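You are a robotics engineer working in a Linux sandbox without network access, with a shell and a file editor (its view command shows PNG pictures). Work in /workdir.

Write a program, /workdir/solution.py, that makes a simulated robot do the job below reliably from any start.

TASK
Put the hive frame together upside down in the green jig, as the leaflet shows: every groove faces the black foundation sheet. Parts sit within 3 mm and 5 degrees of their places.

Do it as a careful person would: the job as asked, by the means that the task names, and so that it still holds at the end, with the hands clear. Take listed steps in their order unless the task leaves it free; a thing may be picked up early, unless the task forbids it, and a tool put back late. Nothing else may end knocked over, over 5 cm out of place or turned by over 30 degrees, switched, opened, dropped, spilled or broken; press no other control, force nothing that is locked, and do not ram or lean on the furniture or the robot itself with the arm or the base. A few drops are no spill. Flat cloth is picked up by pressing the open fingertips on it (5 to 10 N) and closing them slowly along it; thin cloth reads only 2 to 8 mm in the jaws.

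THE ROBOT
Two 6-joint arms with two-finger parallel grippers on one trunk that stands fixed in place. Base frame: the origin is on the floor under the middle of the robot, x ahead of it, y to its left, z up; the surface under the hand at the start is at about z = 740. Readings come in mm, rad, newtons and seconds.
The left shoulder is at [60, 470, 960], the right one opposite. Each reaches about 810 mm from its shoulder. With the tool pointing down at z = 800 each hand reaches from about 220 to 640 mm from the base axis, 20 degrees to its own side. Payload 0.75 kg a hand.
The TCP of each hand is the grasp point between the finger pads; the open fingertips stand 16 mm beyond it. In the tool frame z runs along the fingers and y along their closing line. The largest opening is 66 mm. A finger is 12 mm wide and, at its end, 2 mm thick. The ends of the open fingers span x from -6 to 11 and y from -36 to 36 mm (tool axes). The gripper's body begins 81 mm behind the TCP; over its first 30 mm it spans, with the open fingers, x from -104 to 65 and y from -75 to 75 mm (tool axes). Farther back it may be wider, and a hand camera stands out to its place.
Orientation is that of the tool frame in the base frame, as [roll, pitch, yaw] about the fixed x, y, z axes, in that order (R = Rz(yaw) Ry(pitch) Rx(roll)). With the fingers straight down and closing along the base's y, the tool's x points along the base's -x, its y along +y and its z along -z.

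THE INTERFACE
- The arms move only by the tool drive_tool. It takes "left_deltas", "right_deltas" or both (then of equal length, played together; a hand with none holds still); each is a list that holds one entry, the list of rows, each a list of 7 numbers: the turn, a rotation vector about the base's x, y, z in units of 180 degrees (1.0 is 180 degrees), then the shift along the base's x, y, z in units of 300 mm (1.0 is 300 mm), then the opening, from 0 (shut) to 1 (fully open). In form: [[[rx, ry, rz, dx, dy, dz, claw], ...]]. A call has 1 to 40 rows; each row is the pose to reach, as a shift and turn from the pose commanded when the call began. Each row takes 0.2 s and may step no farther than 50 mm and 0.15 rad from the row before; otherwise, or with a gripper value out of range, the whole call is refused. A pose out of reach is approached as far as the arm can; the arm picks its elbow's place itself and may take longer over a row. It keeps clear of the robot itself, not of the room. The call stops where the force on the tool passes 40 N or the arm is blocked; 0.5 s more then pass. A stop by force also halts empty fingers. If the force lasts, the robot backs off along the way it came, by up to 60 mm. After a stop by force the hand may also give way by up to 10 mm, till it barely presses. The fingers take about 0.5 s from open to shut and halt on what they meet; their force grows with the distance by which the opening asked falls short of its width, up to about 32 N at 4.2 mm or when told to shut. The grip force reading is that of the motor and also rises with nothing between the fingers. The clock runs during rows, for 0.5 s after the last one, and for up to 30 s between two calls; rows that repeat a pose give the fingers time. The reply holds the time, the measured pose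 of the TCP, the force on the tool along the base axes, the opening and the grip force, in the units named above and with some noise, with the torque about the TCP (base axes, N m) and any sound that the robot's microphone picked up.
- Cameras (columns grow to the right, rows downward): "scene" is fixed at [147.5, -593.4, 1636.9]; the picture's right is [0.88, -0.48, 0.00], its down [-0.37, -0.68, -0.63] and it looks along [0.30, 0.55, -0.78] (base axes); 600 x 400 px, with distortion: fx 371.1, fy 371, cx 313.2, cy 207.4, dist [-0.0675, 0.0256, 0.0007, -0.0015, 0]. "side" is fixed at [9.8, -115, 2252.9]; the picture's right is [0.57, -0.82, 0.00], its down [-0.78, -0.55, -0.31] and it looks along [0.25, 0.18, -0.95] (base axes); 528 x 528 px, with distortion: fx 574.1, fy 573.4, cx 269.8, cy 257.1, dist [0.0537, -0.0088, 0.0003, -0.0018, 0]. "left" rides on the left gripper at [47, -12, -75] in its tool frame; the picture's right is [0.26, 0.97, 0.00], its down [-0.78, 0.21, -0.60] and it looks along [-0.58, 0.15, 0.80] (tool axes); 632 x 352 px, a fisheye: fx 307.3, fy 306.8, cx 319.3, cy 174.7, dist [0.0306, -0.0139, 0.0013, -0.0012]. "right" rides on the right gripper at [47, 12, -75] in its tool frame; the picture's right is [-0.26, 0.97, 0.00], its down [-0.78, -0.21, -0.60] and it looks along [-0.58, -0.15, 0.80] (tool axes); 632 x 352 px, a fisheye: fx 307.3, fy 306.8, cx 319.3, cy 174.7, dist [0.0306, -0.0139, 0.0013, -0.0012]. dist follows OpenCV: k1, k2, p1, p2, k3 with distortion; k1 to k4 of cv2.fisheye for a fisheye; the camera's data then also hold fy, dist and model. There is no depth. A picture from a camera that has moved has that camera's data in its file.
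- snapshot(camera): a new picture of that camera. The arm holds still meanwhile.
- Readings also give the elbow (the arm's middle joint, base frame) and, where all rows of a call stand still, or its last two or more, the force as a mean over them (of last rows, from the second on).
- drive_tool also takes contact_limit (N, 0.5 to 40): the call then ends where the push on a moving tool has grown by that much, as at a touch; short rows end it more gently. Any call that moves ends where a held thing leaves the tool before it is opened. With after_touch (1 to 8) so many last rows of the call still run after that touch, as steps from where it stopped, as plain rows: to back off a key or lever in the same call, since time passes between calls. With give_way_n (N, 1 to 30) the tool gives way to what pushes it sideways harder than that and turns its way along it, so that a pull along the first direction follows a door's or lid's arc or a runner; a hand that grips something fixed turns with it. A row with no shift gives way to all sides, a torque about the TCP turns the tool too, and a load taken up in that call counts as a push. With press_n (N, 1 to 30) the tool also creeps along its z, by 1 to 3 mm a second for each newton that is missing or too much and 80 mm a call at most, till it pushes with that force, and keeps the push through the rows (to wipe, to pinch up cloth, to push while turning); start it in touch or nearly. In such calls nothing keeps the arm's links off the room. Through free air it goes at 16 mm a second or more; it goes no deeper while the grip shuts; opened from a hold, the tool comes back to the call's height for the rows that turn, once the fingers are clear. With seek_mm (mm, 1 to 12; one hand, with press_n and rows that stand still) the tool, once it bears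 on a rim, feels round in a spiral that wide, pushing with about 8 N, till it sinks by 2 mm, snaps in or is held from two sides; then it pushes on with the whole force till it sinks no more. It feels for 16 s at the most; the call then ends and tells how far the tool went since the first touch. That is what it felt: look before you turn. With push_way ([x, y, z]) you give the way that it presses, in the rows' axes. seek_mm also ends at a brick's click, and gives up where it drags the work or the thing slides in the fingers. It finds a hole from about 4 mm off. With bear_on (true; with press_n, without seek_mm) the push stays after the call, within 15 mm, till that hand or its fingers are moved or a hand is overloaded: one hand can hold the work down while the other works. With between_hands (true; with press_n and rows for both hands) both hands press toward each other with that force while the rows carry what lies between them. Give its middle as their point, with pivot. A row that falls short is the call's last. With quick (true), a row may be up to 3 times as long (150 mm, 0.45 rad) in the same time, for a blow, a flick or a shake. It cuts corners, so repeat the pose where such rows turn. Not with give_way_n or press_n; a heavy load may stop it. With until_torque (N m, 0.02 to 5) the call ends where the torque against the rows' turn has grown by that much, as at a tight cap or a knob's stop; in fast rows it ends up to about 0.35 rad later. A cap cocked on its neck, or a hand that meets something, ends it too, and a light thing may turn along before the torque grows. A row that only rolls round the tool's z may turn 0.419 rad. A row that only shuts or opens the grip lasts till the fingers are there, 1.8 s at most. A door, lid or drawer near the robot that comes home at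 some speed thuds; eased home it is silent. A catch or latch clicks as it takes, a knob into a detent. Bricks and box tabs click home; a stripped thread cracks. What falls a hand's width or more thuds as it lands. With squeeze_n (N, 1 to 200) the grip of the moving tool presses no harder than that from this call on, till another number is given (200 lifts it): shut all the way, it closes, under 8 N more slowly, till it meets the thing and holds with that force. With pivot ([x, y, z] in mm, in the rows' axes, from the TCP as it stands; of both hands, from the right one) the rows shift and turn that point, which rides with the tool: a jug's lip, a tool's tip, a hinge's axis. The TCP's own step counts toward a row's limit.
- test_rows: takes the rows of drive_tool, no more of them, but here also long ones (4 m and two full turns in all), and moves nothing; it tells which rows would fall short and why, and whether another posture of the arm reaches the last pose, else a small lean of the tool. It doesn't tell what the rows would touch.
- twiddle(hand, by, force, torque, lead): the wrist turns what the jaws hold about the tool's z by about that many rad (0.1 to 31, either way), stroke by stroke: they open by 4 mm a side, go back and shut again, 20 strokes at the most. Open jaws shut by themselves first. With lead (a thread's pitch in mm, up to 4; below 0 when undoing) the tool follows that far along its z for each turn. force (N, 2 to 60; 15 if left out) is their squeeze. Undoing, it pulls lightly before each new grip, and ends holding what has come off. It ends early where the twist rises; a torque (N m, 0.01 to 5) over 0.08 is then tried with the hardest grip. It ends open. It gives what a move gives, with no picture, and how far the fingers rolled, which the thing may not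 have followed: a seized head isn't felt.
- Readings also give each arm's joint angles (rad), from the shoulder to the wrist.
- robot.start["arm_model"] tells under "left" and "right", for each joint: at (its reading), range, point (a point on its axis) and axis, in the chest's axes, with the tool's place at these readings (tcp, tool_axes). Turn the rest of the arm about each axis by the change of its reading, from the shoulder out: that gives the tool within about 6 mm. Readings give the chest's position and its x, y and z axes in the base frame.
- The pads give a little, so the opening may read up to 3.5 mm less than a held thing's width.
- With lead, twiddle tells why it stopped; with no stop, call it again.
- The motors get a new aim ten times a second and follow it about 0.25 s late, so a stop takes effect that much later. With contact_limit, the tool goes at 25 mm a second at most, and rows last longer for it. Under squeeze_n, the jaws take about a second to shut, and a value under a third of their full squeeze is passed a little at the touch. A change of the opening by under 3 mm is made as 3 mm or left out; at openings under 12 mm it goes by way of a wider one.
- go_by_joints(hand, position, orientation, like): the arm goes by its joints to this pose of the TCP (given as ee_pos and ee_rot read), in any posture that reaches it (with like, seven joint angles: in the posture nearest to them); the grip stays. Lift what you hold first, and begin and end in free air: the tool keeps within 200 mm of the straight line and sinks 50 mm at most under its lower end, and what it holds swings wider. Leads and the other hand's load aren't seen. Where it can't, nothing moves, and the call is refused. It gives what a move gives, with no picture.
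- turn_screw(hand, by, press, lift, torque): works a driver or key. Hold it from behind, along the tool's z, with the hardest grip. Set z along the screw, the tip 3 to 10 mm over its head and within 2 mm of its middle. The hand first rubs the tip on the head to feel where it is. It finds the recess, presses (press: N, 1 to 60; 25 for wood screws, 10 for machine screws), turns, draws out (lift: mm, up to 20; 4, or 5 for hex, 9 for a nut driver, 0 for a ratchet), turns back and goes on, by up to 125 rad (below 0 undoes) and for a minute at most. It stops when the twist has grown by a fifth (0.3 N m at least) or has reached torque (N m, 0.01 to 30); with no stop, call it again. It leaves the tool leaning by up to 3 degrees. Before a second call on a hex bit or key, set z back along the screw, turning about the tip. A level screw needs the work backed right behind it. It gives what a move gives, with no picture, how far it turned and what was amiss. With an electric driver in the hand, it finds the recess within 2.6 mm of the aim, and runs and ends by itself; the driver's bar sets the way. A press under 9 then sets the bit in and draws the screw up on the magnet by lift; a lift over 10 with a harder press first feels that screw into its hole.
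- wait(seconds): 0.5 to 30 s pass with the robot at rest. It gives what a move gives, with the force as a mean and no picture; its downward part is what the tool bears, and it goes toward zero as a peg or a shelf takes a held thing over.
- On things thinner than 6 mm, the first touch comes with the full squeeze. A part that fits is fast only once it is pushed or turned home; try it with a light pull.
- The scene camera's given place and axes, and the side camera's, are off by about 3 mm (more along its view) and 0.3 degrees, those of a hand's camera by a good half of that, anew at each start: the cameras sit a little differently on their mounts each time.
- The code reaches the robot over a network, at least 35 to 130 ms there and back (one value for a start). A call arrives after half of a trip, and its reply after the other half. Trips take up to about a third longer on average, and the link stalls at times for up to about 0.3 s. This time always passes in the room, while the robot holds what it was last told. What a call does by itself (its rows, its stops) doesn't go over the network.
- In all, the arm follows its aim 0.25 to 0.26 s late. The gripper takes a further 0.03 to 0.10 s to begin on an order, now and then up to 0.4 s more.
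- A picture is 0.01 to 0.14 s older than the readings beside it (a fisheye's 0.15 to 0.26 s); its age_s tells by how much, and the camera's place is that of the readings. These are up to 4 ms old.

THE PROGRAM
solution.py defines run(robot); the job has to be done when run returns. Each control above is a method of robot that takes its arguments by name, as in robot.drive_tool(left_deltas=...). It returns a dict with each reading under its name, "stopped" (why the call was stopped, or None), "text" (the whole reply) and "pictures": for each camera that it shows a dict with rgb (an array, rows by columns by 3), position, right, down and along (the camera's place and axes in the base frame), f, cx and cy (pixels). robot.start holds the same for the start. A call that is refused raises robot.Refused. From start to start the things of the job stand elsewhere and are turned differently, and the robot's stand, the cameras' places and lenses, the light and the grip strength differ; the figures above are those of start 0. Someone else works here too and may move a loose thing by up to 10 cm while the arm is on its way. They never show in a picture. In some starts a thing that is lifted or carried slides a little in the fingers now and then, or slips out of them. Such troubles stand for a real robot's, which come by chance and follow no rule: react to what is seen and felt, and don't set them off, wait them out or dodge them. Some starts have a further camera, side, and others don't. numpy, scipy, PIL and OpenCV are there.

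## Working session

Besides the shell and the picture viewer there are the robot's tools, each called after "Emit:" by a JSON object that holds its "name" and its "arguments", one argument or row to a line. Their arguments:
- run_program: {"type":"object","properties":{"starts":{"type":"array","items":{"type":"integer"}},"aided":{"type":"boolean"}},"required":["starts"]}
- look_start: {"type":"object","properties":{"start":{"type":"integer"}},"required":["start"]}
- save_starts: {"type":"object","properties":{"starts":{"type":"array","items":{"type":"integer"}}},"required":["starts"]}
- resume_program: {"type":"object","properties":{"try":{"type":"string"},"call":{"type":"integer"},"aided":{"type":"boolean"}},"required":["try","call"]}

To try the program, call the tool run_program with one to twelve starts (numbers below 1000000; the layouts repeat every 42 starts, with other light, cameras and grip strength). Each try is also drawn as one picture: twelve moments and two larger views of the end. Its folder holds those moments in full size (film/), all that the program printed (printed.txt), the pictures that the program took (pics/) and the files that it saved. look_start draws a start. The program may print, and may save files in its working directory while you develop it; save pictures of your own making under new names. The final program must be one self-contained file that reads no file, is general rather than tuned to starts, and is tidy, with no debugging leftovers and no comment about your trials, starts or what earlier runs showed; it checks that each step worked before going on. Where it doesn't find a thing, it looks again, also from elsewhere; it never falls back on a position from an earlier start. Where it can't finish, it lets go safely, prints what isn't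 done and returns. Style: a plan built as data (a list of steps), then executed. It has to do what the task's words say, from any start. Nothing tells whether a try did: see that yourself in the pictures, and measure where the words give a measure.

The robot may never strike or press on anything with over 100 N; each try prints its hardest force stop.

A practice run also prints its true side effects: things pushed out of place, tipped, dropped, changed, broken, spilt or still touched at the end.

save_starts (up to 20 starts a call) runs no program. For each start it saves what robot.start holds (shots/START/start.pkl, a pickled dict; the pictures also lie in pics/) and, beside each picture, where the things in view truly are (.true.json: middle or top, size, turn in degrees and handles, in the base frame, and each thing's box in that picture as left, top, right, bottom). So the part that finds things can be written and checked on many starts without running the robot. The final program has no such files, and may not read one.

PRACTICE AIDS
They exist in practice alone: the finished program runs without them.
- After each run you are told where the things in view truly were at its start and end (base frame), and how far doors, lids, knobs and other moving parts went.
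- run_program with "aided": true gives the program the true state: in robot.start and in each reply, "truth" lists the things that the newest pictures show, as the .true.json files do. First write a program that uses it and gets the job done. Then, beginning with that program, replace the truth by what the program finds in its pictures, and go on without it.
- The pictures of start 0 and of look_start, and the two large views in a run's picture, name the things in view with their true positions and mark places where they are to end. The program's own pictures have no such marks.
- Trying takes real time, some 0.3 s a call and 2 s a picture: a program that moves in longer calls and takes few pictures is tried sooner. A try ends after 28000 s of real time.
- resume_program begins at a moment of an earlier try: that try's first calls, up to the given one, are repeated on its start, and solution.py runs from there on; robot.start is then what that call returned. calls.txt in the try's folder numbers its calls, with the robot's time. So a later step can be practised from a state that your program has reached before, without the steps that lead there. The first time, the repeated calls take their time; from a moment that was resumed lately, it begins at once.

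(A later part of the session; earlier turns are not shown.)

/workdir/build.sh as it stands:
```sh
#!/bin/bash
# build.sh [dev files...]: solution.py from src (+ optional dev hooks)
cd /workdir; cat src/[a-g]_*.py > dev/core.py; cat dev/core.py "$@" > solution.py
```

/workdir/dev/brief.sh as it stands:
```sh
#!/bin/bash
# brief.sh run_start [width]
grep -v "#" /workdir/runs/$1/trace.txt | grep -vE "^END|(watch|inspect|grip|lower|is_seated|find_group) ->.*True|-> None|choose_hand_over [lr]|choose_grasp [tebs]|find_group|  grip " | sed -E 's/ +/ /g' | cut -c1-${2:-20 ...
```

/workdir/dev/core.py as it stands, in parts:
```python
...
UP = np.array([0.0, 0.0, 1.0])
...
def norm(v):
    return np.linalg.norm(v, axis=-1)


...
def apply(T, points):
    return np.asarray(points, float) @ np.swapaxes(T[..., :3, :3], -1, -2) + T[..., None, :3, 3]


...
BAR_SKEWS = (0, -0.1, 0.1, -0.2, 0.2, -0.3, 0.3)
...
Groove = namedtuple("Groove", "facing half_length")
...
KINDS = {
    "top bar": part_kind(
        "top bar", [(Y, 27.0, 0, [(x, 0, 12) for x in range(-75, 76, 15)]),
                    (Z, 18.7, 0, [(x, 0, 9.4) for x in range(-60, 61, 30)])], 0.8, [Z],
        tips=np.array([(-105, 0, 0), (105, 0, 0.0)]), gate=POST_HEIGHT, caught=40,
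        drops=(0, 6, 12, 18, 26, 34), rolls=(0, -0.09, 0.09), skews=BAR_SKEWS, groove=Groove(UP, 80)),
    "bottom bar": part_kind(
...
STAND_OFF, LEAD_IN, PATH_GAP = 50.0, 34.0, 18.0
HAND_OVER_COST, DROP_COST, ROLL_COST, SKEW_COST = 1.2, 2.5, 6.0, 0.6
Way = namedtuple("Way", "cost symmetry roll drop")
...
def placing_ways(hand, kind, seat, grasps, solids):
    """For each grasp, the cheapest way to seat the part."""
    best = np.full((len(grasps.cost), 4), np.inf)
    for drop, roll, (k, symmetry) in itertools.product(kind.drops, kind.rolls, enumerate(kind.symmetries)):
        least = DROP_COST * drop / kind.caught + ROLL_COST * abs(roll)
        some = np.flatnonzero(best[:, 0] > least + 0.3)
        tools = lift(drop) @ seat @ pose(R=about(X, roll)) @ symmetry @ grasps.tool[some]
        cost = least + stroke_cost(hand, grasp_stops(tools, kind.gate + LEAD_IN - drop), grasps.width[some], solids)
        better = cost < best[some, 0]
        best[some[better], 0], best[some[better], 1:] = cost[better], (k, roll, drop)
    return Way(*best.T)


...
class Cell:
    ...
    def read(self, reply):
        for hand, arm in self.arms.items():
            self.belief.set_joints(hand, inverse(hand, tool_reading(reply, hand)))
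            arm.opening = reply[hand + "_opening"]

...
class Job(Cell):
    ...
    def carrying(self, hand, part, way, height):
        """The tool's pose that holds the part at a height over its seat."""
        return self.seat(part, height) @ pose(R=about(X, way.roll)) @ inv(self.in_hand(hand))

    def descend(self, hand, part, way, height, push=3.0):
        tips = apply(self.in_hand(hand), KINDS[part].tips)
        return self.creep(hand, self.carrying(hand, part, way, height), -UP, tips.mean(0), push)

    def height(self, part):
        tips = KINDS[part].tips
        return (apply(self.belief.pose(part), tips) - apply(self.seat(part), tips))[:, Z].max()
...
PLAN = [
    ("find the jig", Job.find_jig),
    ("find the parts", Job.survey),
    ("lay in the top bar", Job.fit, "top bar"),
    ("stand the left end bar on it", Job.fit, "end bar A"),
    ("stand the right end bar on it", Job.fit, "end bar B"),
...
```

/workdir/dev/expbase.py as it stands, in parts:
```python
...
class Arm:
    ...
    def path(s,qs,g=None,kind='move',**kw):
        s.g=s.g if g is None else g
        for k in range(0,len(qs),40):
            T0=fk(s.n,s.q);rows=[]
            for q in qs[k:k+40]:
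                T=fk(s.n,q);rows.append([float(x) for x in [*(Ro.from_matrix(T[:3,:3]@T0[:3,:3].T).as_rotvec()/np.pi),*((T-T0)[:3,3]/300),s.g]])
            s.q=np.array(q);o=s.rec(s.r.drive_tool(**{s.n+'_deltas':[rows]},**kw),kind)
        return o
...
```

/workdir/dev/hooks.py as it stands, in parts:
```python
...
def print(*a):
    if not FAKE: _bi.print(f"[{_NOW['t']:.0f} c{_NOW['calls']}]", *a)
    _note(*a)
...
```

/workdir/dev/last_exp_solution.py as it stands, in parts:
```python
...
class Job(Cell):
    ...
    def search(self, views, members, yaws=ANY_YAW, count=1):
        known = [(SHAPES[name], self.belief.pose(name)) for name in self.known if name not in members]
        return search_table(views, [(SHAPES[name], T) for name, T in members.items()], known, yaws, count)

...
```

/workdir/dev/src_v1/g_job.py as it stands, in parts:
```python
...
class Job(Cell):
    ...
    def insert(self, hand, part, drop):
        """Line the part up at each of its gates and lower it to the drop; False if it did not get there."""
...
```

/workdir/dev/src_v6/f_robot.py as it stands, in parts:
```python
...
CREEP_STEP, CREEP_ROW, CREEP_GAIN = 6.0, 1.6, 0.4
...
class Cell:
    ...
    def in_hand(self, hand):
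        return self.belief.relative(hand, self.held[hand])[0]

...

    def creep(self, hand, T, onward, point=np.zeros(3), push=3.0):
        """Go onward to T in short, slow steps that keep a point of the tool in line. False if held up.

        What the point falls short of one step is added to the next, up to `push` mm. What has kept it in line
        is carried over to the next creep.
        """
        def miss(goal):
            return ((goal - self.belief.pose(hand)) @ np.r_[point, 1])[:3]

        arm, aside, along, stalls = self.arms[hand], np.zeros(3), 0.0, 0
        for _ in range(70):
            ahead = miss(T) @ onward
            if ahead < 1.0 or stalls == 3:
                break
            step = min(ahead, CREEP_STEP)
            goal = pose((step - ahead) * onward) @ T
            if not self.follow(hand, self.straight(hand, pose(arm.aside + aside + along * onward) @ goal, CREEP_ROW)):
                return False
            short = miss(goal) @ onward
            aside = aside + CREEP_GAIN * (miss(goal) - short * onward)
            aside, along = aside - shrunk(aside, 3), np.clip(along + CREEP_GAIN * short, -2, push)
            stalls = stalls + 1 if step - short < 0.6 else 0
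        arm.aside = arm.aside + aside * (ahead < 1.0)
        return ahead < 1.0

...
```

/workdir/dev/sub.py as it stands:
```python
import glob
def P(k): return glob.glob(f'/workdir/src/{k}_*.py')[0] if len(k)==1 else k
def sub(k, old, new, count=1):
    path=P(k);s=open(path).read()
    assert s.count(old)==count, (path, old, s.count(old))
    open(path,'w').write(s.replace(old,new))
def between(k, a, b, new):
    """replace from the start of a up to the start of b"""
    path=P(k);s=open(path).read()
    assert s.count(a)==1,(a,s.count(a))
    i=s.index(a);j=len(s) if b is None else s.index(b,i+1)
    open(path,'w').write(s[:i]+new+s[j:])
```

View /workdir/view/play.png

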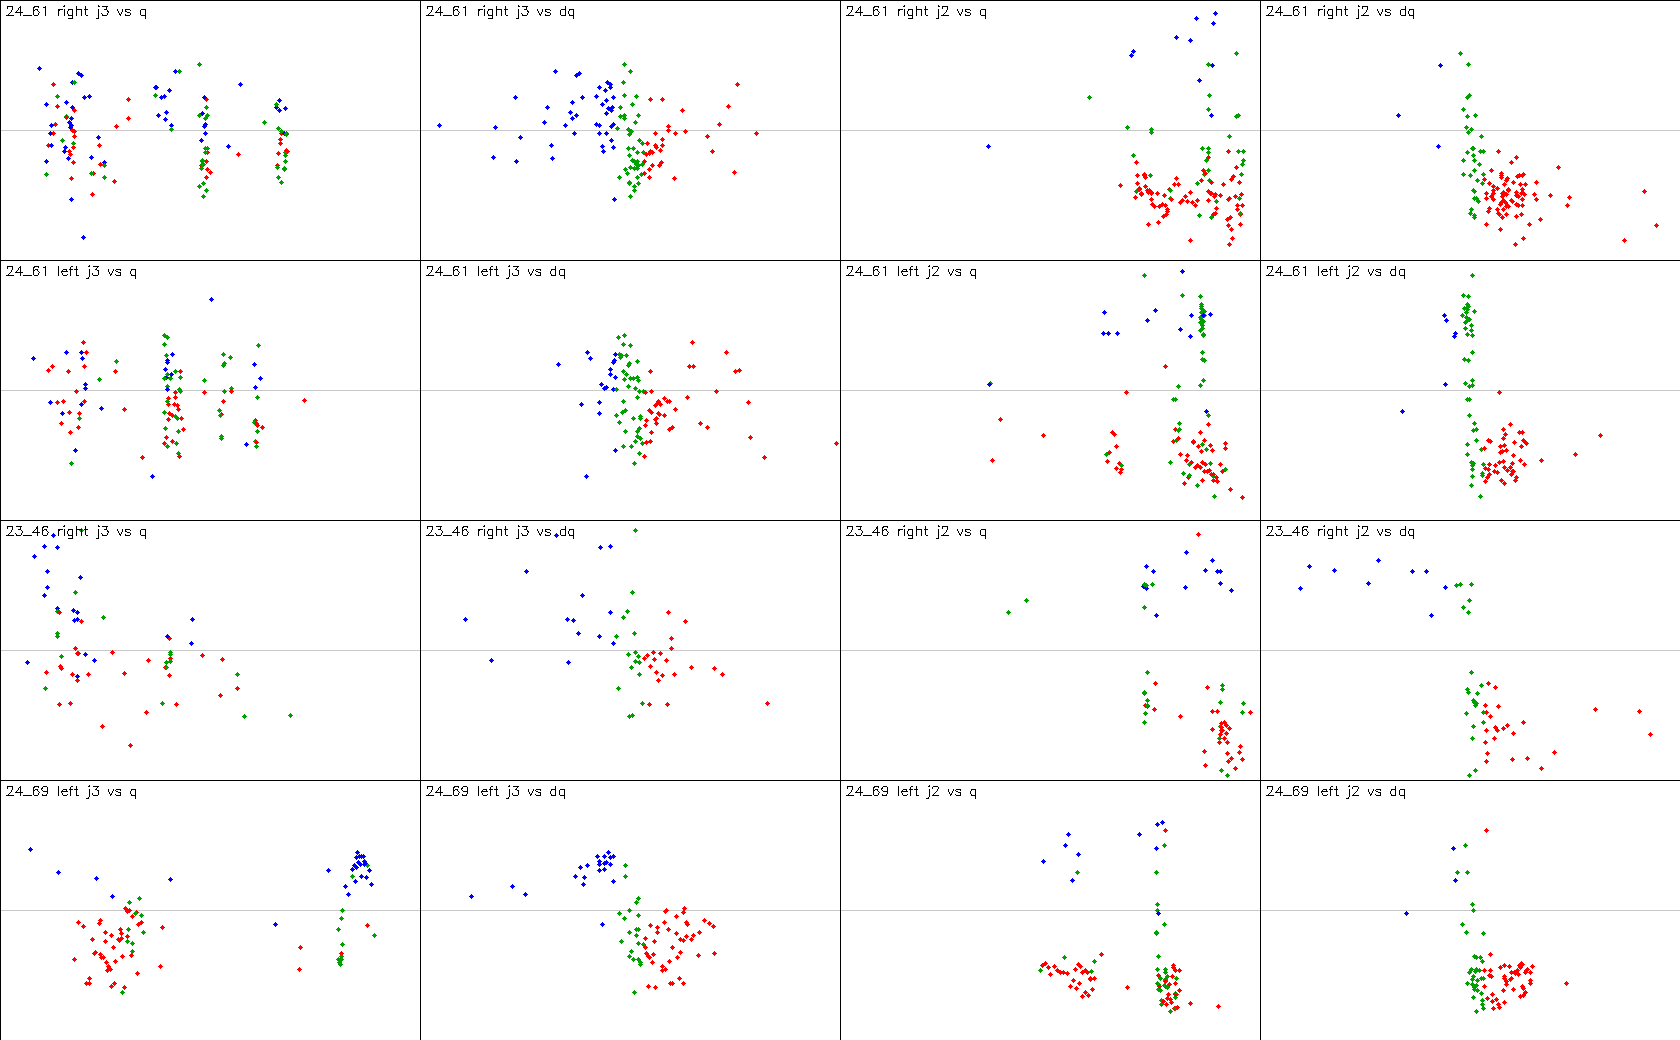

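```bash
cd /workdir; dev/brief.sh 024_start68 220 | grep -v "\*\*" | sed -n '/locate sheet/,$p' | head -80; echo ======; dev/brief.sh 024_start61 220 | grep -v "stops so far: 2, the hardest at 40 N'\] None" | sed -n '/locate sheet/,$p' | head -70
```

```text
[ 542.9 c241] locate sheet
[ 542.9 c241] inspect left sheet
[ 548.4 c243] choose_grasp -> (left, G(p=[ 28. -0. 133.] z=[-0.8 0. -0.6] x=[-0.6 0. 0.8] w=3.0 c=0.57)) (6.6s cpu)
[ 548.4 c243] close_in left sheet G(p=[ 28. -0. 133.] z=[-0.8 0. -0.6] x=[-0.6 0. 0.8] w=3.0 c=0.57) 0.0
[ 579.5 c256] creep left True q3 1.64 turn [ 0.1 -0.1 0.1] (-14.1 -31.9 30) (-12.2 -29.1 28) (-10.5 -26.4 26) (-9.5 -22.7 21) (-7.3 -18.5 18) (-7.5 -15.1 12) (-4.8 -11.0 11) (-3.4 -6.0 5) (0.4 -2.0 1) (-0.1 0.8 -2)
[ 583.6 c259] lift_clear left sheet
[ 583.6 c259] inspect right sheet
[ 597.5 c263] put left sheet Way(c=0.99 s=0 roll=0.00 drop=0)
[ 610.1 c266] watch right sheet 0.5 4
Trying to slide in the sheet: the sheet has slid too far in the left hand.
[ 632.9 c274] lift_clear left sheet
[ 632.9 c274] inspect right sheet
[ 639.6 c276] choose_hand_over -> (G(p=[-47. -0. 12.] z=[0.9 0. 0.3] x=[ 0.3 0. -0.9] w=3.0 c=2.00), T[317.3 -97.9 949.4]) (2.8s cpu)
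[ 639.6 c276] hand_over left sheet G(p=[-47. -0. 12.] z=[0.9 0. 0.3] x=[ 0.3 0. -0.9] w=3.0 c=2.00) T[317.3 -97.9 949.4]
[ 652.8 c278] inspect right sheet
[ 657.4 c280] close_in right sheet G(p=[-47. -0. 12.] z=[0.9 0. 0.3] x=[ 0.3 0. -0.9] w=3.0 c=2.00)
[ 682.8 c292] creep right True q3 1.77 turn [-0.1 0.2 0.4] (19.7 -39.8 8) (17.3 -35.2 6) (15.1 -30.4 5) (11.7 -24.7 5) (10.0 -20.1 5) (7.9 -14.1 3) (4.2 -9.6 1) (2.0 -4.3 1) (-0.4 -0.6 -0)
[ 684.4 c293] let_go left 2.5
[ 688.3 c295] put right sheet Way(c=1.40 s=1 roll=0.00 drop=36)
[ 695.7 c297] watch left sheet 0.5 4
[ 719.5 c306] lower right sheet Way(c=1.39 s=0 roll=0.00 drop=36)
[ 729.4 c311] creep right True q3 0.88 turn [-0.2 -0.4 0.1] (-0.7 -1.6 16) (-0.0 -0.7 12) (0.4 0.0 9) (1.1 -0.1 6) (-0.0 -0.2 -1)
[ 771.2 c334] creep right True q3 1.06 turn [-0.2 -0. 0.5] (0.4 0.7 76) (-0.3 0.6 70) (0.7 0.1 63) (-0.0 0.5 58) (-1.0 0.2 54) (0.0 -0.3 47) (0.2 -0.9 39) (-0.4 -0.1 33) (-0.3 0.1 26) (-0.1 0.4 18) (0.1 0.7 14) (1.0 0.5 
[ 771.2 c335] watch left sheet 1.0 2
[ 783.1 c339] height sheet
[ 783.1 c339] height -> 32.0 (0.0s cpu)
[ 783.1 c339] height sheet
[ 783.1 c339] height -> 32.0 (0.0s cpu)
[ 783.1 c339] let_go right 2.5
[ 787.6 c342] watch left sheet 0.5 3
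[ 803.1 c348] seated? sheet True [-0.6 -0.1 -0.6] 0.2 deg
[ 803.1 c348] locate bottom bar
[ 803.1 c348] inspect right bottom bar
[ 808.3 c351] choose_grasp -> (right, G(p=[36. -0. 10.] z=[-0.8 0. -0.6] x=[ 0.6 0. -0.8] w=25.2 c=0.28)) (4.2s cpu)
[ 808.3 c351] close_in right bottom bar G(p=[36. -0. 10.] z=[-0.8 0. -0.6] x=[ 0.6 0. -0.8] w=25.2 c=0.28) 0.0
[ 838.8 c363] creep right True q3 1.50 turn [ 0.1 -0. 0.3] (5.2 -34.6 30) (3.9 -30.4 25) (4.1 -26.1 23) (2.9 -21.7 18) (4.0 -16.9 14) (2.1 -12.2 12) (0.1 -9.8 5) (1.6 -2.9 4) (-1.0 -0.3 -0)
Trying to set the bottom bar on top: the bottom bar left the right hand.
[ 842.7 c365] locate bottom bar
[ 842.7 c365] rediscover bottom bar
[ 842.7 c365] back_off left
[ 847.5 c367] back_off right
[ 852.0 c369] park left
[ 875.8 c379] confirm bottom bar T[ 506.6 -232. 759.8] list
[ 913.7 c383] inspect right bottom bar
[ 929.9 c391] confirm -> True (5.5s cpu)
[ 929.9 c391] choose_grasp -> (right, G(p=[-36. -0. 10.] z=[ 0.8 0. -0.6] x=[-0.6 0. -0.8] w=25.2 c=0.28)) (4.6s cpu)
[ 929.9 c391] close_in right bottom bar G(p=[-36. -0. 10.] z=[ 0.8 0. -0.6] x=[-0.6 0. -0.8] w=25.2 c=0.28) 0.0
[ 959.1 c403] creep right True q3 1.51 turn [ 0.2 -0.3 0.2] (5.3 -31.9 29) (4.6 -28.8 25) (4.3 -24.4 22) (2.9 -20.6 17) (1.8 -15.7 12) (1.1 -11.5 9) (0.4 -6.1 5) (0.2 -1.6 1) (0.2 0.7 1)
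[ 962.6 c406] lift_clear right bottom bar
[ 962.6 c406] inspect left bottom bar
[ 968.6 c408] put right bottom bar Way(c=0.43 s=0 roll=0.00 drop=0)
[ 968.6 c408] park left
[ 980.2 c411] watch left bottom bar 0.5 4
[ 999.8 c419] lower right bottom bar Way(c=0.20 s=0 roll=0.00 drop=0)
[1009.1 c424] creep right True q3 0.80 turn [-0. -0.3 0.1] (0.6 -0.5 18) (-1.5 -0.2 8) (-0.9 -0.1 5) (1.2 0.2 5) (0.3 0.4 -0)
[1019.1 c431] creep right True q3 0.84 turn [ 0.6 -0.3 0. ] (0.5 0.0 17) (0.2 -0.2 11) (-0.2 -0.2 5) (0.4 0.6 2) (0.0 0.6 -0)
[1019.1 c432] watch left bottom bar 1.0 2
[1031.6 c436] height bottom bar
[1031.6 c436] height -> 0.2 (0.0s cpu)
[1031.6 c436] height bottom bar
[1031.6 c436] height -> 0.2 (0.0s cpu)
[1031.6 c436] let_go right 24.4
[1036.2 c439] watch left bottom bar 0.5 3
[1061.3 c446] seated? bottom bar True [-0.6 0.3 -0.2] 0.2 deg
[1061.3 c446] seated? top bar True [-0.7 -0.2 0.4] 0.1 deg
[1061.3 c446] seated? end bar A True [-0.1 0.3 0.3] 0.8 deg
[1061.3 c446] seated? end bar B True [-0.6 -0.7 -0.1] 0.9 deg
[1061.3 c446] seated? bottom bar True [-0.6 0.3 -0.2] 0.2 deg
[1061.3 c446] park left
[1070.4 c447] park right
The frame is together.
======
[ 773.6 c335] locate sheet
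[ 773.6 c335] inspect left sheet
[ 780.4 c337] choose_grasp -> (left, G(p=[-84. -0. 128.] z=[ 1. 0. -0.2] x=[0.2 0. 1. ] w=3.0 c=1.11)) (4.6s cpu)
[ 780.4 c337] close_in left sheet G(p=[-84. -0. 128.] z=[ 1. 0. -0.2] x=[0.2 0. 1. ] w=3.0 c=1.11) 0.0
[ 807.2 c349] creep left True q3 1.36 turn [-0.1 0.1 -0.5] (-1.5 45.0 7) (-1.7 38.4 6) (-1.0 32.2 4) (-1.0 26.5 4) (-0.3 20.2 3) (-0.6 14.4 3) (0.9 9.7 2) (0.8 3.2 2) (0.6 0.4 1)
Trying to slide in the sheet: the sheet left the left hand.
[ 811.1 c351] locate sheet
[ 811.1 c351] rediscover sheet
[ 811.1 c351] back_off left
[ 814.9 c352] back_off right
[ 818.6 c353] park right
[ 845.4 c364] confirm sheet T[557.9 269.6 889.8] list
[ 865.0 c368] inspect left sheet
[ 872.6 c370] confirm -> True (1.2s cpu)
[ 872.6 c370] choose_grasp -> (left, G(p=[-90. -0. 12.] z=[1. 0. 0.2] x=[ 0.2 0. -1. ] w=3.0 c=1.26)) (4.1s cpu)
[ 872.6 c370] close_in left sheet G(p=[-90. -0. 12.] z=[1. 0. 0.2] x=[ 0.2 0. -1. ] w=3.0 c=1.26) 0.0
[ 898.4 c382] creep left True q3 1.36 turn [-0.2 0.1 -0.4] (-0.9 43.1 8) (-0.6 37.2 5) (-1.9 31.1 5) (0.3 25.7 5) (-0.1 19.6 4) (-1.5 13.9 1) (-0.2 6.9 0) (0.2 0.9 1) (0.4 0.2 1)
[ 902.5 c385] lift_clear left sheet
[ 902.5 c385] inspect right sheet
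[ 912.1 c388] put left sheet Way(c=2.02 s=2 roll=0.00 drop=36)
[ 920.6 c390] watch right sheet 0.5 4
[ 939.7 c398] lower left sheet Way(c=2.06 s=0 roll=0.00 drop=36)
[ 947.3 c402] creep left True q3 0.77 turn [ 0.3 -0.1 -0.1] (-0.9 0.2 16) (-0.9 -0.8 12) (2.0 -0.0 7) (0.3 0.8 -5)
[ 983.4 c423] creep left True q3 0.91 turn [-0. -0.1 -0. ] (0.1 -0.1 77) (0.4 -0.7 70) (0.5 0.3 63) (0.4 0.2 58) (0.4 0.4 54) (-0.4 0.2 46) (-0.2 0.4 42) (-0.4 -0.1 36) (1.0 -0.4 32) (-0.6 0.0 24) (0.5 -0.3 18) (-0.7 -0.
[ 983.4 c424] watch right sheet 1.0 2
[ 993.6 c428] height sheet
[ 993.6 c428] height -> 34.2 (0.0s cpu)
[ 993.6 c428] height sheet
[ 993.6 c428] height -> 34.2 (0.0s cpu)
[ 993.6 c428] let_go left 2.6
[ 997.8 c431] watch right sheet 0.5 3
[1024.2 c438] seated? sheet True [ 1.3 0.8 -0.8] 0.3 deg
[1024.2 c438] locate bottom bar
[1024.2 c438] inspect right bottom bar
[1032.3 c440] choose_grasp -> (right, G(p=[-37. -0. 9.] z=[ 0.9 0. -0.5] x=[-0.5 0. -0.9] w=25.2 c=0.28)) (3.9s cpu)
[1032.3 c440] close_in right bottom bar G(p=[-37. -0. 9.] z=[ 0.9 0. -0.5] x=[-0.5 0. -0.9] w=25.2 c=0.28) 0.0
[1064.2 c453] creep right True q3 1.47 turn [ 0.1 -0.1 -0.1] (-19.5 33.7 21) (-16.6 29.8 21) (-15.2 24.7 17) (-11.9 19.9 15) (-10.4 16.1 10) (-6.9 11.3 9) (-5.1 6.9 3) (-0.4 2.9 2) (0.8 1.3 1) (0.8 1.0 1)
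[1067.9 c456] lift_clear right bottom bar
[1067.9 c456] inspect left bottom bar
[1069.7 c457] inspect -> False (0.1s cpu)
[1069.7 c457] back_off right
[1073.5 c458] put right bottom bar Way(c=0.22 s=0 roll=0.00 drop=0)
[1073.5 c458] park left
[1089.2 c462] watch left bottom bar 0.5 4
[1120.2 c471] lower right bottom bar Way(c=0.27 s=0 roll=0.00 drop=0)
[1128.3 c475] creep right True q3 0.84 turn [ 0. -0.1 -0.1] (-1.0 0.3 14) (2.2 1.0 13) (-0.7 0.1 6) (-0.1 -0.1 1)
[1136.6 c481] creep right True q3 0.85 turn [ 0.1 -0.4 -0.2] (-0.5 -0.1 15) (0.2 0.4 14) (-0.9 -0.5 5) (1.1 -0.2 1)
[1136.6 c482] watch left bottom bar 1.0 2
[1148.4 c486] height bottom bar
[1148.4 c486] height -> 0.5 (0.0s cpu)
[1148.4 c486] height bottom bar
[1148.4 c486] height -> 0.5 (0.0s cpu)
[1148.4 c486] let_go right 24.6
[1153.4 c489] watch left bottom bar 0.5 3
[1167.2 c495] seated? bottom bar True [0.7 0.3 0. ] 0.5 deg
[1167.2 c495] seated? top bar True [ 0.4 -0.2 0.2] 0.9 deg
[1167.2 c495] seated? end bar A True [1. 0.1 0.4] 0.2 deg
[1167.2 c495] seated? end bar B True [ 0.1 0.8 -0.2] 1.4 deg
[1167.2 c495] seated? bottom bar True [0.7 0.3 0. ] 0.5 deg
[1167.2 c495] park left
[1171.3 c496] park right
The frame is together.
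```

```bash
cd /workdir; for d in runs/0[012]*; do if [ -f $d/trace.txt ]; then grep -H -B3 "left the .* hand\.$" $d/trace.txt | grep -E "left the" | sed -E 's/runs\///; s/\/trace.txt//' | cut -c1-150; fi; done; ls runs | sed 's/_.*//' | sort | uniq -c | tr '\n' ' '
```

```text
020_start10-[ 691.9 c329] **  drive_tool ['right_deltas'] ['stopped in row 8 (right hand): the held thing left the tool; the commanded pose is now the
020_start10:Trying to set the bottom bar on top: the bottom bar left the right hand.
020_start11-[ 630.5 c289]     **  drive_tool ['left_deltas'] ['stopped in row 7 (left hand): the held thing left the tool; the commanded pose is now t
020_start11:Trying to slide in the sheet: the sheet left the left hand.
020_start30-[  69.5 c37] **  drive_tool ['right_deltas'] ['stopped in row 6 (right hand): the held thing left the tool; the commanded pose is now the 
020_start30:Trying to lay in the top bar: the top bar left the right hand.
021_start14:Trying to stand the right end bar on it: the end bar B left the left hand.
021_start14:Trying to set the bottom bar on top: the bottom bar left the right hand.
021_start15:Trying to stand the left end bar on it: the end bar A left the left hand.
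021_start17-[ 620.4 c264] **  drive_tool ['left_deltas'] ['stopped in row 9 (left hand): the held thing left the tool; the commanded pose is now the m
021_start17:Trying to slide in the sheet: the sheet left the left hand.
021_start21:Trying to stand the right end bar on it: the end bar B left the left hand.
021_start22:Trying to lay in the top bar: the top bar left the right hand.
021_start22:Trying to stand the right end bar on it: the end bar B left the left hand.
021_start22:Trying to set the bottom bar on top: the bottom bar left the right hand.
021_start24:Trying to stand the left end bar on it: the end bar A left the left hand.
021_start25:Trying to lay in the top bar: the top bar left the right hand.
021_start25-[ 614.5 c274] **  drive_tool ['left_deltas'] ['stopped in row 9 (left hand): the held thing left the tool; the commanded pose is now the m
021_start25:Trying to slide in the sheet: the sheet left the left hand.
021_start26:Trying to lay in the top bar: the top bar left the right hand.
021_start26:Trying to stand the left end bar on it: the end bar A left the left hand.
021_start26:Trying to set the bottom bar on top: the bottom bar left the right hand.
021_start27:Trying to lay in the top bar: the top bar left the right hand.
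021_start42:Trying to lay in the top bar: the top bar left the right hand.
021_start42:Trying to stand the right end bar on it: the end bar B left the left hand.
022_start15:Trying to lay in the top bar: the top bar left the right hand.
022_start17:Trying to stand the right end bar on it: the end bar B left the left hand.
022_start17:Trying to slide in the sheet: the sheet left the left hand.
022_start21:Trying to lay in the top bar: the top bar left the right hand.
022_start21:Trying to stand the right end bar on it: the end bar B left the left hand.
022_start21:Trying to slide in the sheet: the sheet left the left hand.
022_start21:Trying to set the bottom bar on top: the bottom bar left the right hand.
022_start24:Trying to lay in the top bar: the top bar left the right hand.
022_start24:Trying to slide in the sheet: the sheet left the left hand.
022_start25:Trying to lay in the top bar: the top bar left the right hand.
022_start25:Trying to stand the right end bar on it: the end bar B left the left hand.
022_start25:Trying to slide in the sheet: the sheet left the left hand.
022_start25-[1668.0 c639] **  drive_tool ['right_deltas'] ['stopped in row 7 (right hand): the held thing left the tool; the commanded pose is now the
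022_start25:Trying to set the bottom bar on top: the bottom bar left the right hand.
022_start27:Trying to slide in the sheet: the sheet left the left hand.
022_start42:Trying to set the bottom bar on top: the bottom bar left the right hand.
022_start43:Trying to lay in the top bar: the top bar left the right hand.
022_start43:Trying to stand the right end bar on it: the end bar B left the left hand.
022_start44-[  89.6 c44]   **  drive_tool ['right_deltas'] ['stopped in row 6 (right hand): the held thing left the tool; the commanded pose is now th
022_start44:Trying to lay in the top bar: the top bar left the right hand.
022_start44:Trying to stand the right end bar on it: the end bar B left the left hand.
022_start45:Trying to stand the left end bar on it: the end bar A left the left hand.
024_start61-[  99.0 c45]   **  drive_tool ['right_deltas'] ['stopped in row 5 (right hand): the held thing left the tool; the commanded pose is now th
024_start61:Trying to lay in the top bar: the top bar left the right hand.
024_start61:Trying to slide in the sheet: the sheet left the left hand.
024_start68-[ 842.7 c365] **  drive_tool ['right_deltas'] ['stopped in row 7 (right hand): the held thing left the tool; the commanded pose is now the
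024_start68:Trying to set the bottom bar on top: the bottom bar left the right hand.
      1 004       1 005       1 006       1 007       1 008       1 009       1 010       1 011       1 012       1 013       1 014       3 015       1 016       2 017       6 018      12 019      10 020      10 021      10 022      12 023      12 024       3 099 
```

```bash
cd /workdir; python - <<'E'
import sys; sys.path.insert(0,'dev')
from sub import *
sub('e','HAND_OVER_COST, DROP_COST, ROLL_COST, SKEW_COST = 1.2, 2.5, 6.0, 0.6','HAND_OVER_COST, DROP_COST, ROLL_COST, SKEW_COST = 1.2, 2.0, 75.0, 0.6')
sub('e','ROLL_COST * abs(roll)','ROLL_COST * roll ** 2')
sub('b','''        drops=(0, 6, 12, 18, 26, 34), rolls=(0, -0.09, 0.09), skews=BAR_SKEWS, groove=Groove(UP, 80)),''',
'''        drops=(0, 6, 12, 18, 26, 34, 41), rolls=(0, -0.09, 0.09, -0.13, 0.13), skews=BAR_SKEWS, groove=Groove(UP, 80)),''')
sub('f','''    def creep(self, hand, T, onward, point=np.zeros(3), push=3.0):
        """Go onward to T in short, slow steps that keep a point of the tool in line. False if held up.

        What the point falls short of one step is added to the next, up to `push` mm. What has kept it in line
        is carried over to the next creep.
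        """''','''    def creep(self, hand, T, onward, point=np.zeros(3), push=3.0, leeway=np.inf):
        """Go onward to T in short, slow steps that keep a point of the tool in line. False if held up.

        What the point falls short of one step is added to the next, up to `push` mm. What has kept it in line
        is carried over to the next creep. If it ends more than `leeway` mm out of line, it is nudged sideways.
        """''')
sub('f','''            if ahead < 1.0 or stalls == 3:
                break
            step = min(ahead, CREEP_STEP)
''','''            if (ahead < 1.0 and norm(miss(T) - ahead * onward) < leeway) or stalls == 4:
                break
            step = np.clip(ahead, 0, CREEP_STEP)
''')
sub('g','''    def descend(self, hand, part, way, height, push=3.0):
        tips = apply(self.in_hand(hand), KINDS[part].tips)
        return self.creep(hand, self.carrying(hand, part, way, height), -UP, tips.mean(0), push)
''','''    def descend(self, hand, part, way, height, push=3.0):
        """Lower the part to a height over its seat; from there it has to go in or fall, so it has to be well in line."""
        tips = apply(self.in_hand(hand), KINDS[part].tips)
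        return self.creep(hand, self.carrying(hand, part, way, height), -UP, tips.mean(0), push,
                          1.5 if height else np.inf)
''')
E
grep -n "def creep" -A26 src/f_robot.py; awk 'length>120{print FILENAME": "FNR": "length": "$0}' src/*.py
```

```text
207:    def creep(self, hand, T, onward, point=np.zeros(3), push=3.0, leeway=np.inf):
208-        """Go onward to T in short, slow steps that keep a point of the tool in line. False if held up.
209-
210-        What the point falls short of one step is added to the next, up to `push` mm. What has kept it in line
211-        is carried over to the next creep. If it ends more than `leeway` mm out of line, it is nudged sideways.
212-        """
213-        def miss(goal):
214-            return ((goal - self.belief.pose(hand)) @ np.r_[point, 1])[:3]
215-
216-        arm, aside, along, stalls = self.arms[hand], np.zeros(3), 0.0, 0
217-        for _ in range(70):
218-            ahead = miss(T) @ onward
219-            if (ahead < 1.0 and norm(miss(T) - ahead * onward) < leeway) or stalls == 4:
220-                break
221-            step = np.clip(ahead, 0, CREEP_STEP)
222-            goal = pose((step - ahead) * onward) @ T
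223-            if not self.follow(hand, self.straight(hand, pose(arm.aside + aside + along * onward) @ goal, CREEP_ROW)):
224-                return False
225-            short = miss(goal) @ onward
226-            aside = aside + CREEP_GAIN * (miss(goal) - short * onward)
227-            aside, along = aside - shrunk(aside, 3), np.clip(along + CREEP_GAIN * short, -2, push)
228-            stalls = stalls + 1 if step - short < 0.6 else 0
229-        arm.aside = arm.aside + aside * (ahead < 1.0)
230-        return ahead < 1.0
231-
232-    def stir(self, hand):
233-        """Ease off upward with two small level circles."""
src/g_job.py: 322: 121:         """Lower the part to a height over its seat; from there it has to go in or fall, so it has to be well in line."""
```

```bash
cd /workdir; python - <<'E'
import sys; sys.path.insert(0,'dev')
from sub import *
sub('f','step = np.clip(ahead, 0, CREEP_STEP)','step = min(ahead, CREEP_STEP)')
sub('g','''"""Lower the part to a height over its seat; from there it has to go in or fall, so it has to be well in line."""''','''"""Lower the part to a height over its seat, well in line if it still has to go in or fall from there."""''')
E
cat > dev/only_top.py <<'E'
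del PLAN[3:-1]
E
cat > dev/force_roll.py <<'E'
ROLL_COST = 30.0
E
./build.sh dev/hooks.py dev/only_top.py dev/force_roll.py; python - <<'E'
import glob,re
for d in sorted(glob.glob('/workdir/runs/02[034]_*')):
    t=open(d+'/trace.txt').read()
    m=re.search(r'END jig \[\s*(\S+)\s+(\S+)',t); w=re.findall(r'lower \w+ top bar (Way.*)',t)
    print(d[-11:],round(float(m[1]),-1),round(float(m[2]),-1),w)
E
```

```text
020_start10 540.0 -20.0 ['Way(c=0.59 s=0 roll=0.00 drop=12)']
020_start11 540.0 80.0 ['Way(c=0.42 s=0 roll=0.00 drop=0)']
020_start13 540.0 -60.0 ['Way(c=0.60 s=0 roll=0.00 drop=6)']
020_start18 590.0 40.0 ['Way(c=2.15 s=0 roll=-0.09 drop=34)']
020_start23 540.0 30.0 ['Way(c=1.72 s=0 roll=-0.09 drop=12)']
020_start29 540.0 -70.0 ['Way(c=0.44 s=0 roll=0.00 drop=6)']
020_start30 540.0 80.0 ['Way(c=0.33 s=0 roll=0.00 drop=6)']
/020_start6 540.0 -20.0 ['Way(c=0.46 s=0 roll=0.00 drop=12)']
/020_start8 550.0 20.0 ['Way(c=1.82 s=0 roll=-0.09 drop=26)']
/020_start9 550.0 -30.0 ['Way(c=0.53 s=0 roll=0.00 drop=12)']
023_start46 600.0 120.0 ['Way(c=0.71 s=0 roll=0.00 drop=12)']
023_start47 590.0 -20.0 ['Way(c=2.15 s=0 roll=-0.09 drop=34)']
023_start48 540.0 -20.0 ['Way(c=0.48 s=0 roll=0.00 drop=12)']
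023_start49 540.0 90.0 ['Way(c=0.62 s=0 roll=0.00 drop=6)']
023_start50 550.0 20.0 ['Way(c=1.62 s=0 roll=0.00 drop=26)']
023_start51 550.0 -30.0 ['Way(c=0.53 s=0 roll=0.00 drop=12)']
023_start52 540.0 -20.0 ['Way(c=0.56 s=0 roll=0.00 drop=12)']
023_start53 540.0 80.0 ['Way(c=0.07 s=0 roll=0.00 drop=0)']
023_start54 540.0 40.0 ['Way(c=2.13 s=0 roll=0.00 drop=34)']
023_start55 540.0 -70.0 ['Way(c=0.40 s=0 roll=0.00 drop=6)']
023_start56 540.0 30.0 ['Way(c=1.65 s=0 roll=0.00 drop=34)', 'Way(c=0.78 s=0 roll=0.00 drop=6)']
023_start57 540.0 30.0 ['Way(c=2.00 s=0 roll=-0.09 drop=26)']
024_start58 590.0 30.0 ['Way(c=3.24 s=0 roll=-0.09 drop=26)']
024_start59 540.0 30.0 ['Way(c=1.81 s=0 roll=-0.09 drop=12)']
024_start60 590.0 40.0 ['Way(c=3.40 s=0 roll=0.00 drop=34)']
024_start61 580.0 -20.0 ['Way(c=2.94 s=0 roll=-0.09 drop=26)', 'Way(c=2.50 s=0 roll=-0.09 drop=26)']
024_start62 590.0 -70.0 ['Way(c=1.34 s=0 roll=-0.09 drop=6)']
024_start63 540.0 30.0 ['Way(c=1.84 s=0 roll=-0.09 drop=12)']
024_start64 540.0 -20.0 ['Way(c=0.98 s=0 roll=0.00 drop=6)']
024_start65 540.0 30.0 ['Way(c=2.18 s=0 roll=-0.09 drop=12)']
024_start66 540.0 130.0 ['Way(c=0.46 s=0 roll=0.00 drop=6)']
024_start67 550.0 30.0 ['Way(c=2.14 s=0 roll=-0.09 drop=12)']
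024_start68 540.0 30.0 ['Way(c=2.22 s=0 roll=-0.09 drop=12)']
024_start69 540.0 30.0 ['Way(c=2.05 s=0 roll=-0.09 drop=12)']
```

Emit:
{"name": "run_program", "arguments": {
  "starts": [100,102,103,89,144,145,142,131],
  "aided": true
}}

```text
start 100: the program ran to its end; ended at 233 s after 108 calls; force stops 0; side effects: none; picture: runs/025_start100/film.png
truly, at the start (base frame, mm): frame top bar middle [573.0, -282.0, 769.0], turned -122.0 degrees; frame end bar middle [504.0, 330.0, 829.0], turned -127.0 degrees; frame end bar middle [444.0, 249.0, 829.0], turned -127.0 degrees; foundation sheet middle [526.0, 251.0, 820.0], turned -127.0 degrees; frame bottom bar middle [624.0, -314.0, 765.0], turned -122.0 degrees; frame parts rack middle [498.0, 272.0, 761.0], turned -127.0 degrees; bar rest middle [599.0, -298.0, 750.0], turned -122.0 degrees
truly, at the end (base frame, mm): frame top bar middle [590.0, 30.0, 764.0], turned -90.0 degrees; frame end bar middle [504.0, 330.0, 829.0], turned -127.0 degrees; frame end bar middle [444.0, 249.0, 829.0], turned -127.0 degrees; foundation sheet middle [526.0, 251.0, 820.0], turned -127.0 degrees; frame bottom bar middle [624.0, -314.0, 765.0], turned -122.0 degrees; frame parts rack middle [498.0, 272.0, 761.0], turned -127.0 degrees; bar rest middle [599.0, -298.0, 750.0], turned -122.0 degrees; queen cell cup middle [560.0, -545.0, 769.0], turned -90.0 degrees
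[233 c108] The frame is together.

start 102: the program ran to its end; ended at 250 s after 111 calls; force stops 0; side effects: none; picture: runs/025_start102/film.png
truly, at the start (base frame, mm): frame top bar middle [475.0, -306.0, 769.0], turned -74.0 degrees; frame end bar middle [497.0, 412.0, 829.0], turned -94.0 degrees; frame end bar middle [490.0, 312.0, 829.0], turned -94.0 degrees; foundation sheet middle [558.0, 357.0, 820.0], turned -94.0 degrees; frame bottom bar middle [532.0, -290.0, 765.0], turned -74.0 degrees; bar rest middle [503.0, -298.0, 750.0], turned -74.0 degrees
truly, at the end (base frame, mm): frame top bar middle [590.0, 30.0, 764.0], turned 90.0 degrees; frame end bar middle [497.0, 412.0, 829.0], turned -94.0 degrees; frame end bar middle [490.0, 312.0, 829.0], turned -94.0 degrees; foundation sheet middle [558.0, 357.0, 820.0], turned -94.0 degrees; frame bottom bar middle [532.0, -290.0, 765.0], turned -74.0 degrees; frame parts rack middle [523.0, 360.0, 761.0], turned -94.0 degrees; bar rest middle [503.0, -298.0, 750.0], turned -74.0 degrees; queen cell cup middle [560.0, -545.0, 769.0], turned -90.0 degrees
[250 c111] The frame is together.

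start 103: the program ran to its end; ended at 225 s after 104 calls; force stops 0; side effects: none; picture: runs/025_start103/film.png
truly, at the start (base frame, mm): frame top bar middle [487.0, -372.0, 769.0], turned -59.0 degrees; frame end bar middle [495.0, 322.0, 829.0], turned -89.0 degrees; frame end bar middle [497.0, 222.0, 829.0], turned -89.0 degrees; foundation sheet middle [561.0, 273.0, 820.0], turned -89.0 degrees; frame bottom bar middle [539.0, -341.0, 765.0], turned -59.0 degrees; frame parts rack middle [526.0, 272.0, 761.0], turned -89.0 degrees; bar rest middle [513.0, -356.0, 750.0], turned -59.0 degrees; hive frame leaflet middle [799.0, -118.0, 873.0], turned -85.0 degrees
truly, at the end (base frame, mm): frame top bar middle [590.0, -20.0, 764.0], turned 90.0 degrees; frame end bar middle [495.0, 322.0, 829.0], turned -89.0 degrees; frame end bar middle [497.0, 222.0, 829.0], turned -89.0 degrees; foundation sheet middle [561.0, 273.0, 820.0], turned -89.0 degrees; frame bottom bar middle [539.0, -341.0, 765.0], turned -59.0 degrees; bar rest middle [513.0, -356.0, 750.0], turned -59.0 degrees; frame parts rack middle [526.0, 272.0, 761.0], turned -89.0 degrees
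[225 c104] The frame is together.

start 89: the program ran to its end; ended at 178 s after 83 calls; force stops 0; side effects: none; picture: runs/025_start89/film.png
truly, at the start (base frame, mm): frame top bar middle [443.0, -287.0, 769.0], turned -92.0 degrees; frame end bar middle [429.0, 266.0, 829.0], turned -60.0 degrees; frame end bar middle [478.0, 179.0, 829.0], turned -60.0 degrees; foundation sheet middle [510.0, 255.0, 820.0], turned -60.0 degrees; frame bottom bar middle [503.0, -288.0, 765.0], turned -92.0 degrees; bar rest middle [473.0, -287.0, 750.0], turned -92.0 degrees; frame parts rack middle [480.0, 238.0, 761.0], turned -60.0 degrees
truly, at the end (base frame, mm): frame top bar middle [590.0, -20.0, 764.0], turned -90.0 degrees; frame end bar middle [429.0, 266.0, 829.0], turned -60.0 degrees; frame end bar middle [478.0, 179.0, 829.0], turned -60.0 degrees; foundation sheet middle [510.0, 255.0, 820.0], turned -60.0 degrees; frame bottom bar middle [503.0, -288.0, 765.0], turned -92.0 degrees; bar rest middle [473.0, -287.0, 750.0], turned -92.0 degrees; frame parts rack middle [480.0, 238.0, 761.0], turned -60.0 degrees
[178 c83] The frame is together.

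start 144: the program ran to its end; ended at 261 s after 105 calls; force stops 0; side effects: none; picture: runs/025_start144/film.png
truly, at the start (base frame, mm): frame top bar middle [475.0, -306.0, 769.0], turned -74.0 degrees; frame end bar middle [497.0, 412.0, 829.0], turned -94.0 degrees; frame end bar middle [490.0, 312.0, 829.0], turned -94.0 degrees; foundation sheet middle [558.0, 357.0, 820.0], turned -94.0 degrees; frame bottom bar middle [532.0, -290.0, 765.0], turned -74.0 degrees; bar rest middle [503.0, -298.0, 750.0], turned -74.0 degrees
truly, at the end (base frame, mm): frame top bar middle [590.0, 30.0, 764.0], turned 90.0 degrees; frame end bar middle [497.0, 412.0, 829.0], turned -94.0 degrees; frame end bar middle [490.0, 312.0, 829.0], turned -94.0 degrees; foundation sheet middle [558.0, 357.0, 820.0], turned -94.0 degrees; frame bottom bar middle [532.0, -290.0, 765.0], turned -74.0 degrees; frame parts rack middle [523.0, 360.0, 761.0], turned -94.0 degrees; bar rest middle [503.0, -298.0, 750.0], turned -74.0 degrees; queen cell cup middle [560.0, -545.0, 769.0], turned -90.0 degrees
[261 c105] The frame is together.

start 145: the program ran to its end; ended at 238 s after 99 calls; force stops 0; side effects: none; picture: runs/025_start145/film.png
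truly, at the start (base frame, mm): frame top bar middle [487.0, -372.0, 769.0], turned -59.0 degrees; frame end bar middle [495.0, 322.0, 829.0], turned -89.0 degrees; frame end bar middle [497.0, 222.0, 829.0], turned -89.0 degrees; foundation sheet middle [561.0, 273.0, 820.0], turned -89.0 degrees; frame bottom bar middle [539.0, -341.0, 765.0], turned -59.0 degrees; frame parts rack middle [526.0, 272.0, 761.0], turned -89.0 degrees
truly, at the end (base frame, mm): frame top bar middle [590.0, -20.0, 764.0], turned 90.0 degrees; frame end bar middle [495.0, 322.0, 829.0], turned -89.0 degrees; frame end bar middle [497.0, 222.0, 829.0], turned -89.0 degrees; foundation sheet middle [561.0, 273.0, 820.0], turned -89.0 degrees; frame bottom bar middle [539.0, -341.0, 765.0], turned -59.0 degrees; bar rest middle [513.0, -356.0, 750.0], turned -59.0 degrees; frame parts rack middle [526.0, 272.0, 761.0], turned -89.0 degrees
[238 c99] The frame is together.

start 142: the program ran to its end; ended at 279 s after 118 calls; force stops 0; side effects: none; picture: runs/025_start142/film.png
truly, at the start (base frame, mm): frame top bar middle [573.0, -282.0, 769.0], turned -122.0 degrees; frame end bar middle [504.0, 330.0, 829.0], turned -127.0 degrees; frame end bar middle [444.0, 249.0, 829.0], turned -127.0 degrees; foundation sheet middle [526.0, 251.0, 820.0], turned -127.0 degrees; frame bottom bar middle [624.0, -314.0, 765.0], turned -122.0 degrees; bar rest middle [599.0, -298.0, 750.0], turned -122.0 degrees
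truly, at the end (base frame, mm): frame top bar middle [590.0, 30.0, 764.0], turned -90.0 degrees; frame end bar middle [504.0, 330.0, 829.0], turned -127.0 degrees; frame end bar middle [444.0, 249.0, 829.0], turned -127.0 degrees; foundation sheet middle [526.0, 251.0, 820.0], turned -127.0 degrees; frame bottom bar middle [624.0, -314.0, 765.0], turned -122.0 degrees; frame parts rack middle [498.0, 272.0, 761.0], turned -127.0 degrees; bar rest middle [599.0, -298.0, 750.0], turned -122.0 degrees; queen cell cup middle [560.0, -545.0, 769.0], turned -90.0 degrees
[279 c118] The frame is together.

start 131: the program ran to its end; ended at 172 s after 83 calls; force stops 0; side effects: none; picture: runs/025_start131/film.png
truly, at the start (base frame, mm): frame top bar middle [443.0, -287.0, 769.0], turned -92.0 degrees; frame end bar middle [429.0, 266.0, 829.0], turned -60.0 degrees; frame end bar middle [478.0, 179.0, 829.0], turned -60.0 degrees; foundation sheet middle [510.0, 255.0, 820.0], turned -60.0 degrees; frame bottom bar middle [503.0, -288.0, 765.0], turned -92.0 degrees; frame parts rack middle [480.0, 238.0, 761.0], turned -60.0 degrees; bar rest middle [473.0, -287.0, 750.0], turned -92.0 degrees
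truly, at the end (base frame, mm): frame top bar middle [590.0, -20.0, 764.0], turned -90.0 degrees; frame end bar middle [429.0, 266.0, 829.0], turned -60.0 degrees; frame end bar middle [478.0, 179.0, 829.0], turned -60.0 degrees; foundation sheet middle [510.0, 255.0, 820.0], turned -60.0 degrees; frame bottom bar middle [503.0, -288.0, 765.0], turned -92.0 degrees; bar rest middle [473.0, -287.0, 750.0], turned -92.0 degrees; frame parts rack middle [480.0, 238.0, 761.0], turned -60.0 degrees
[172 c83] The frame is together.
```

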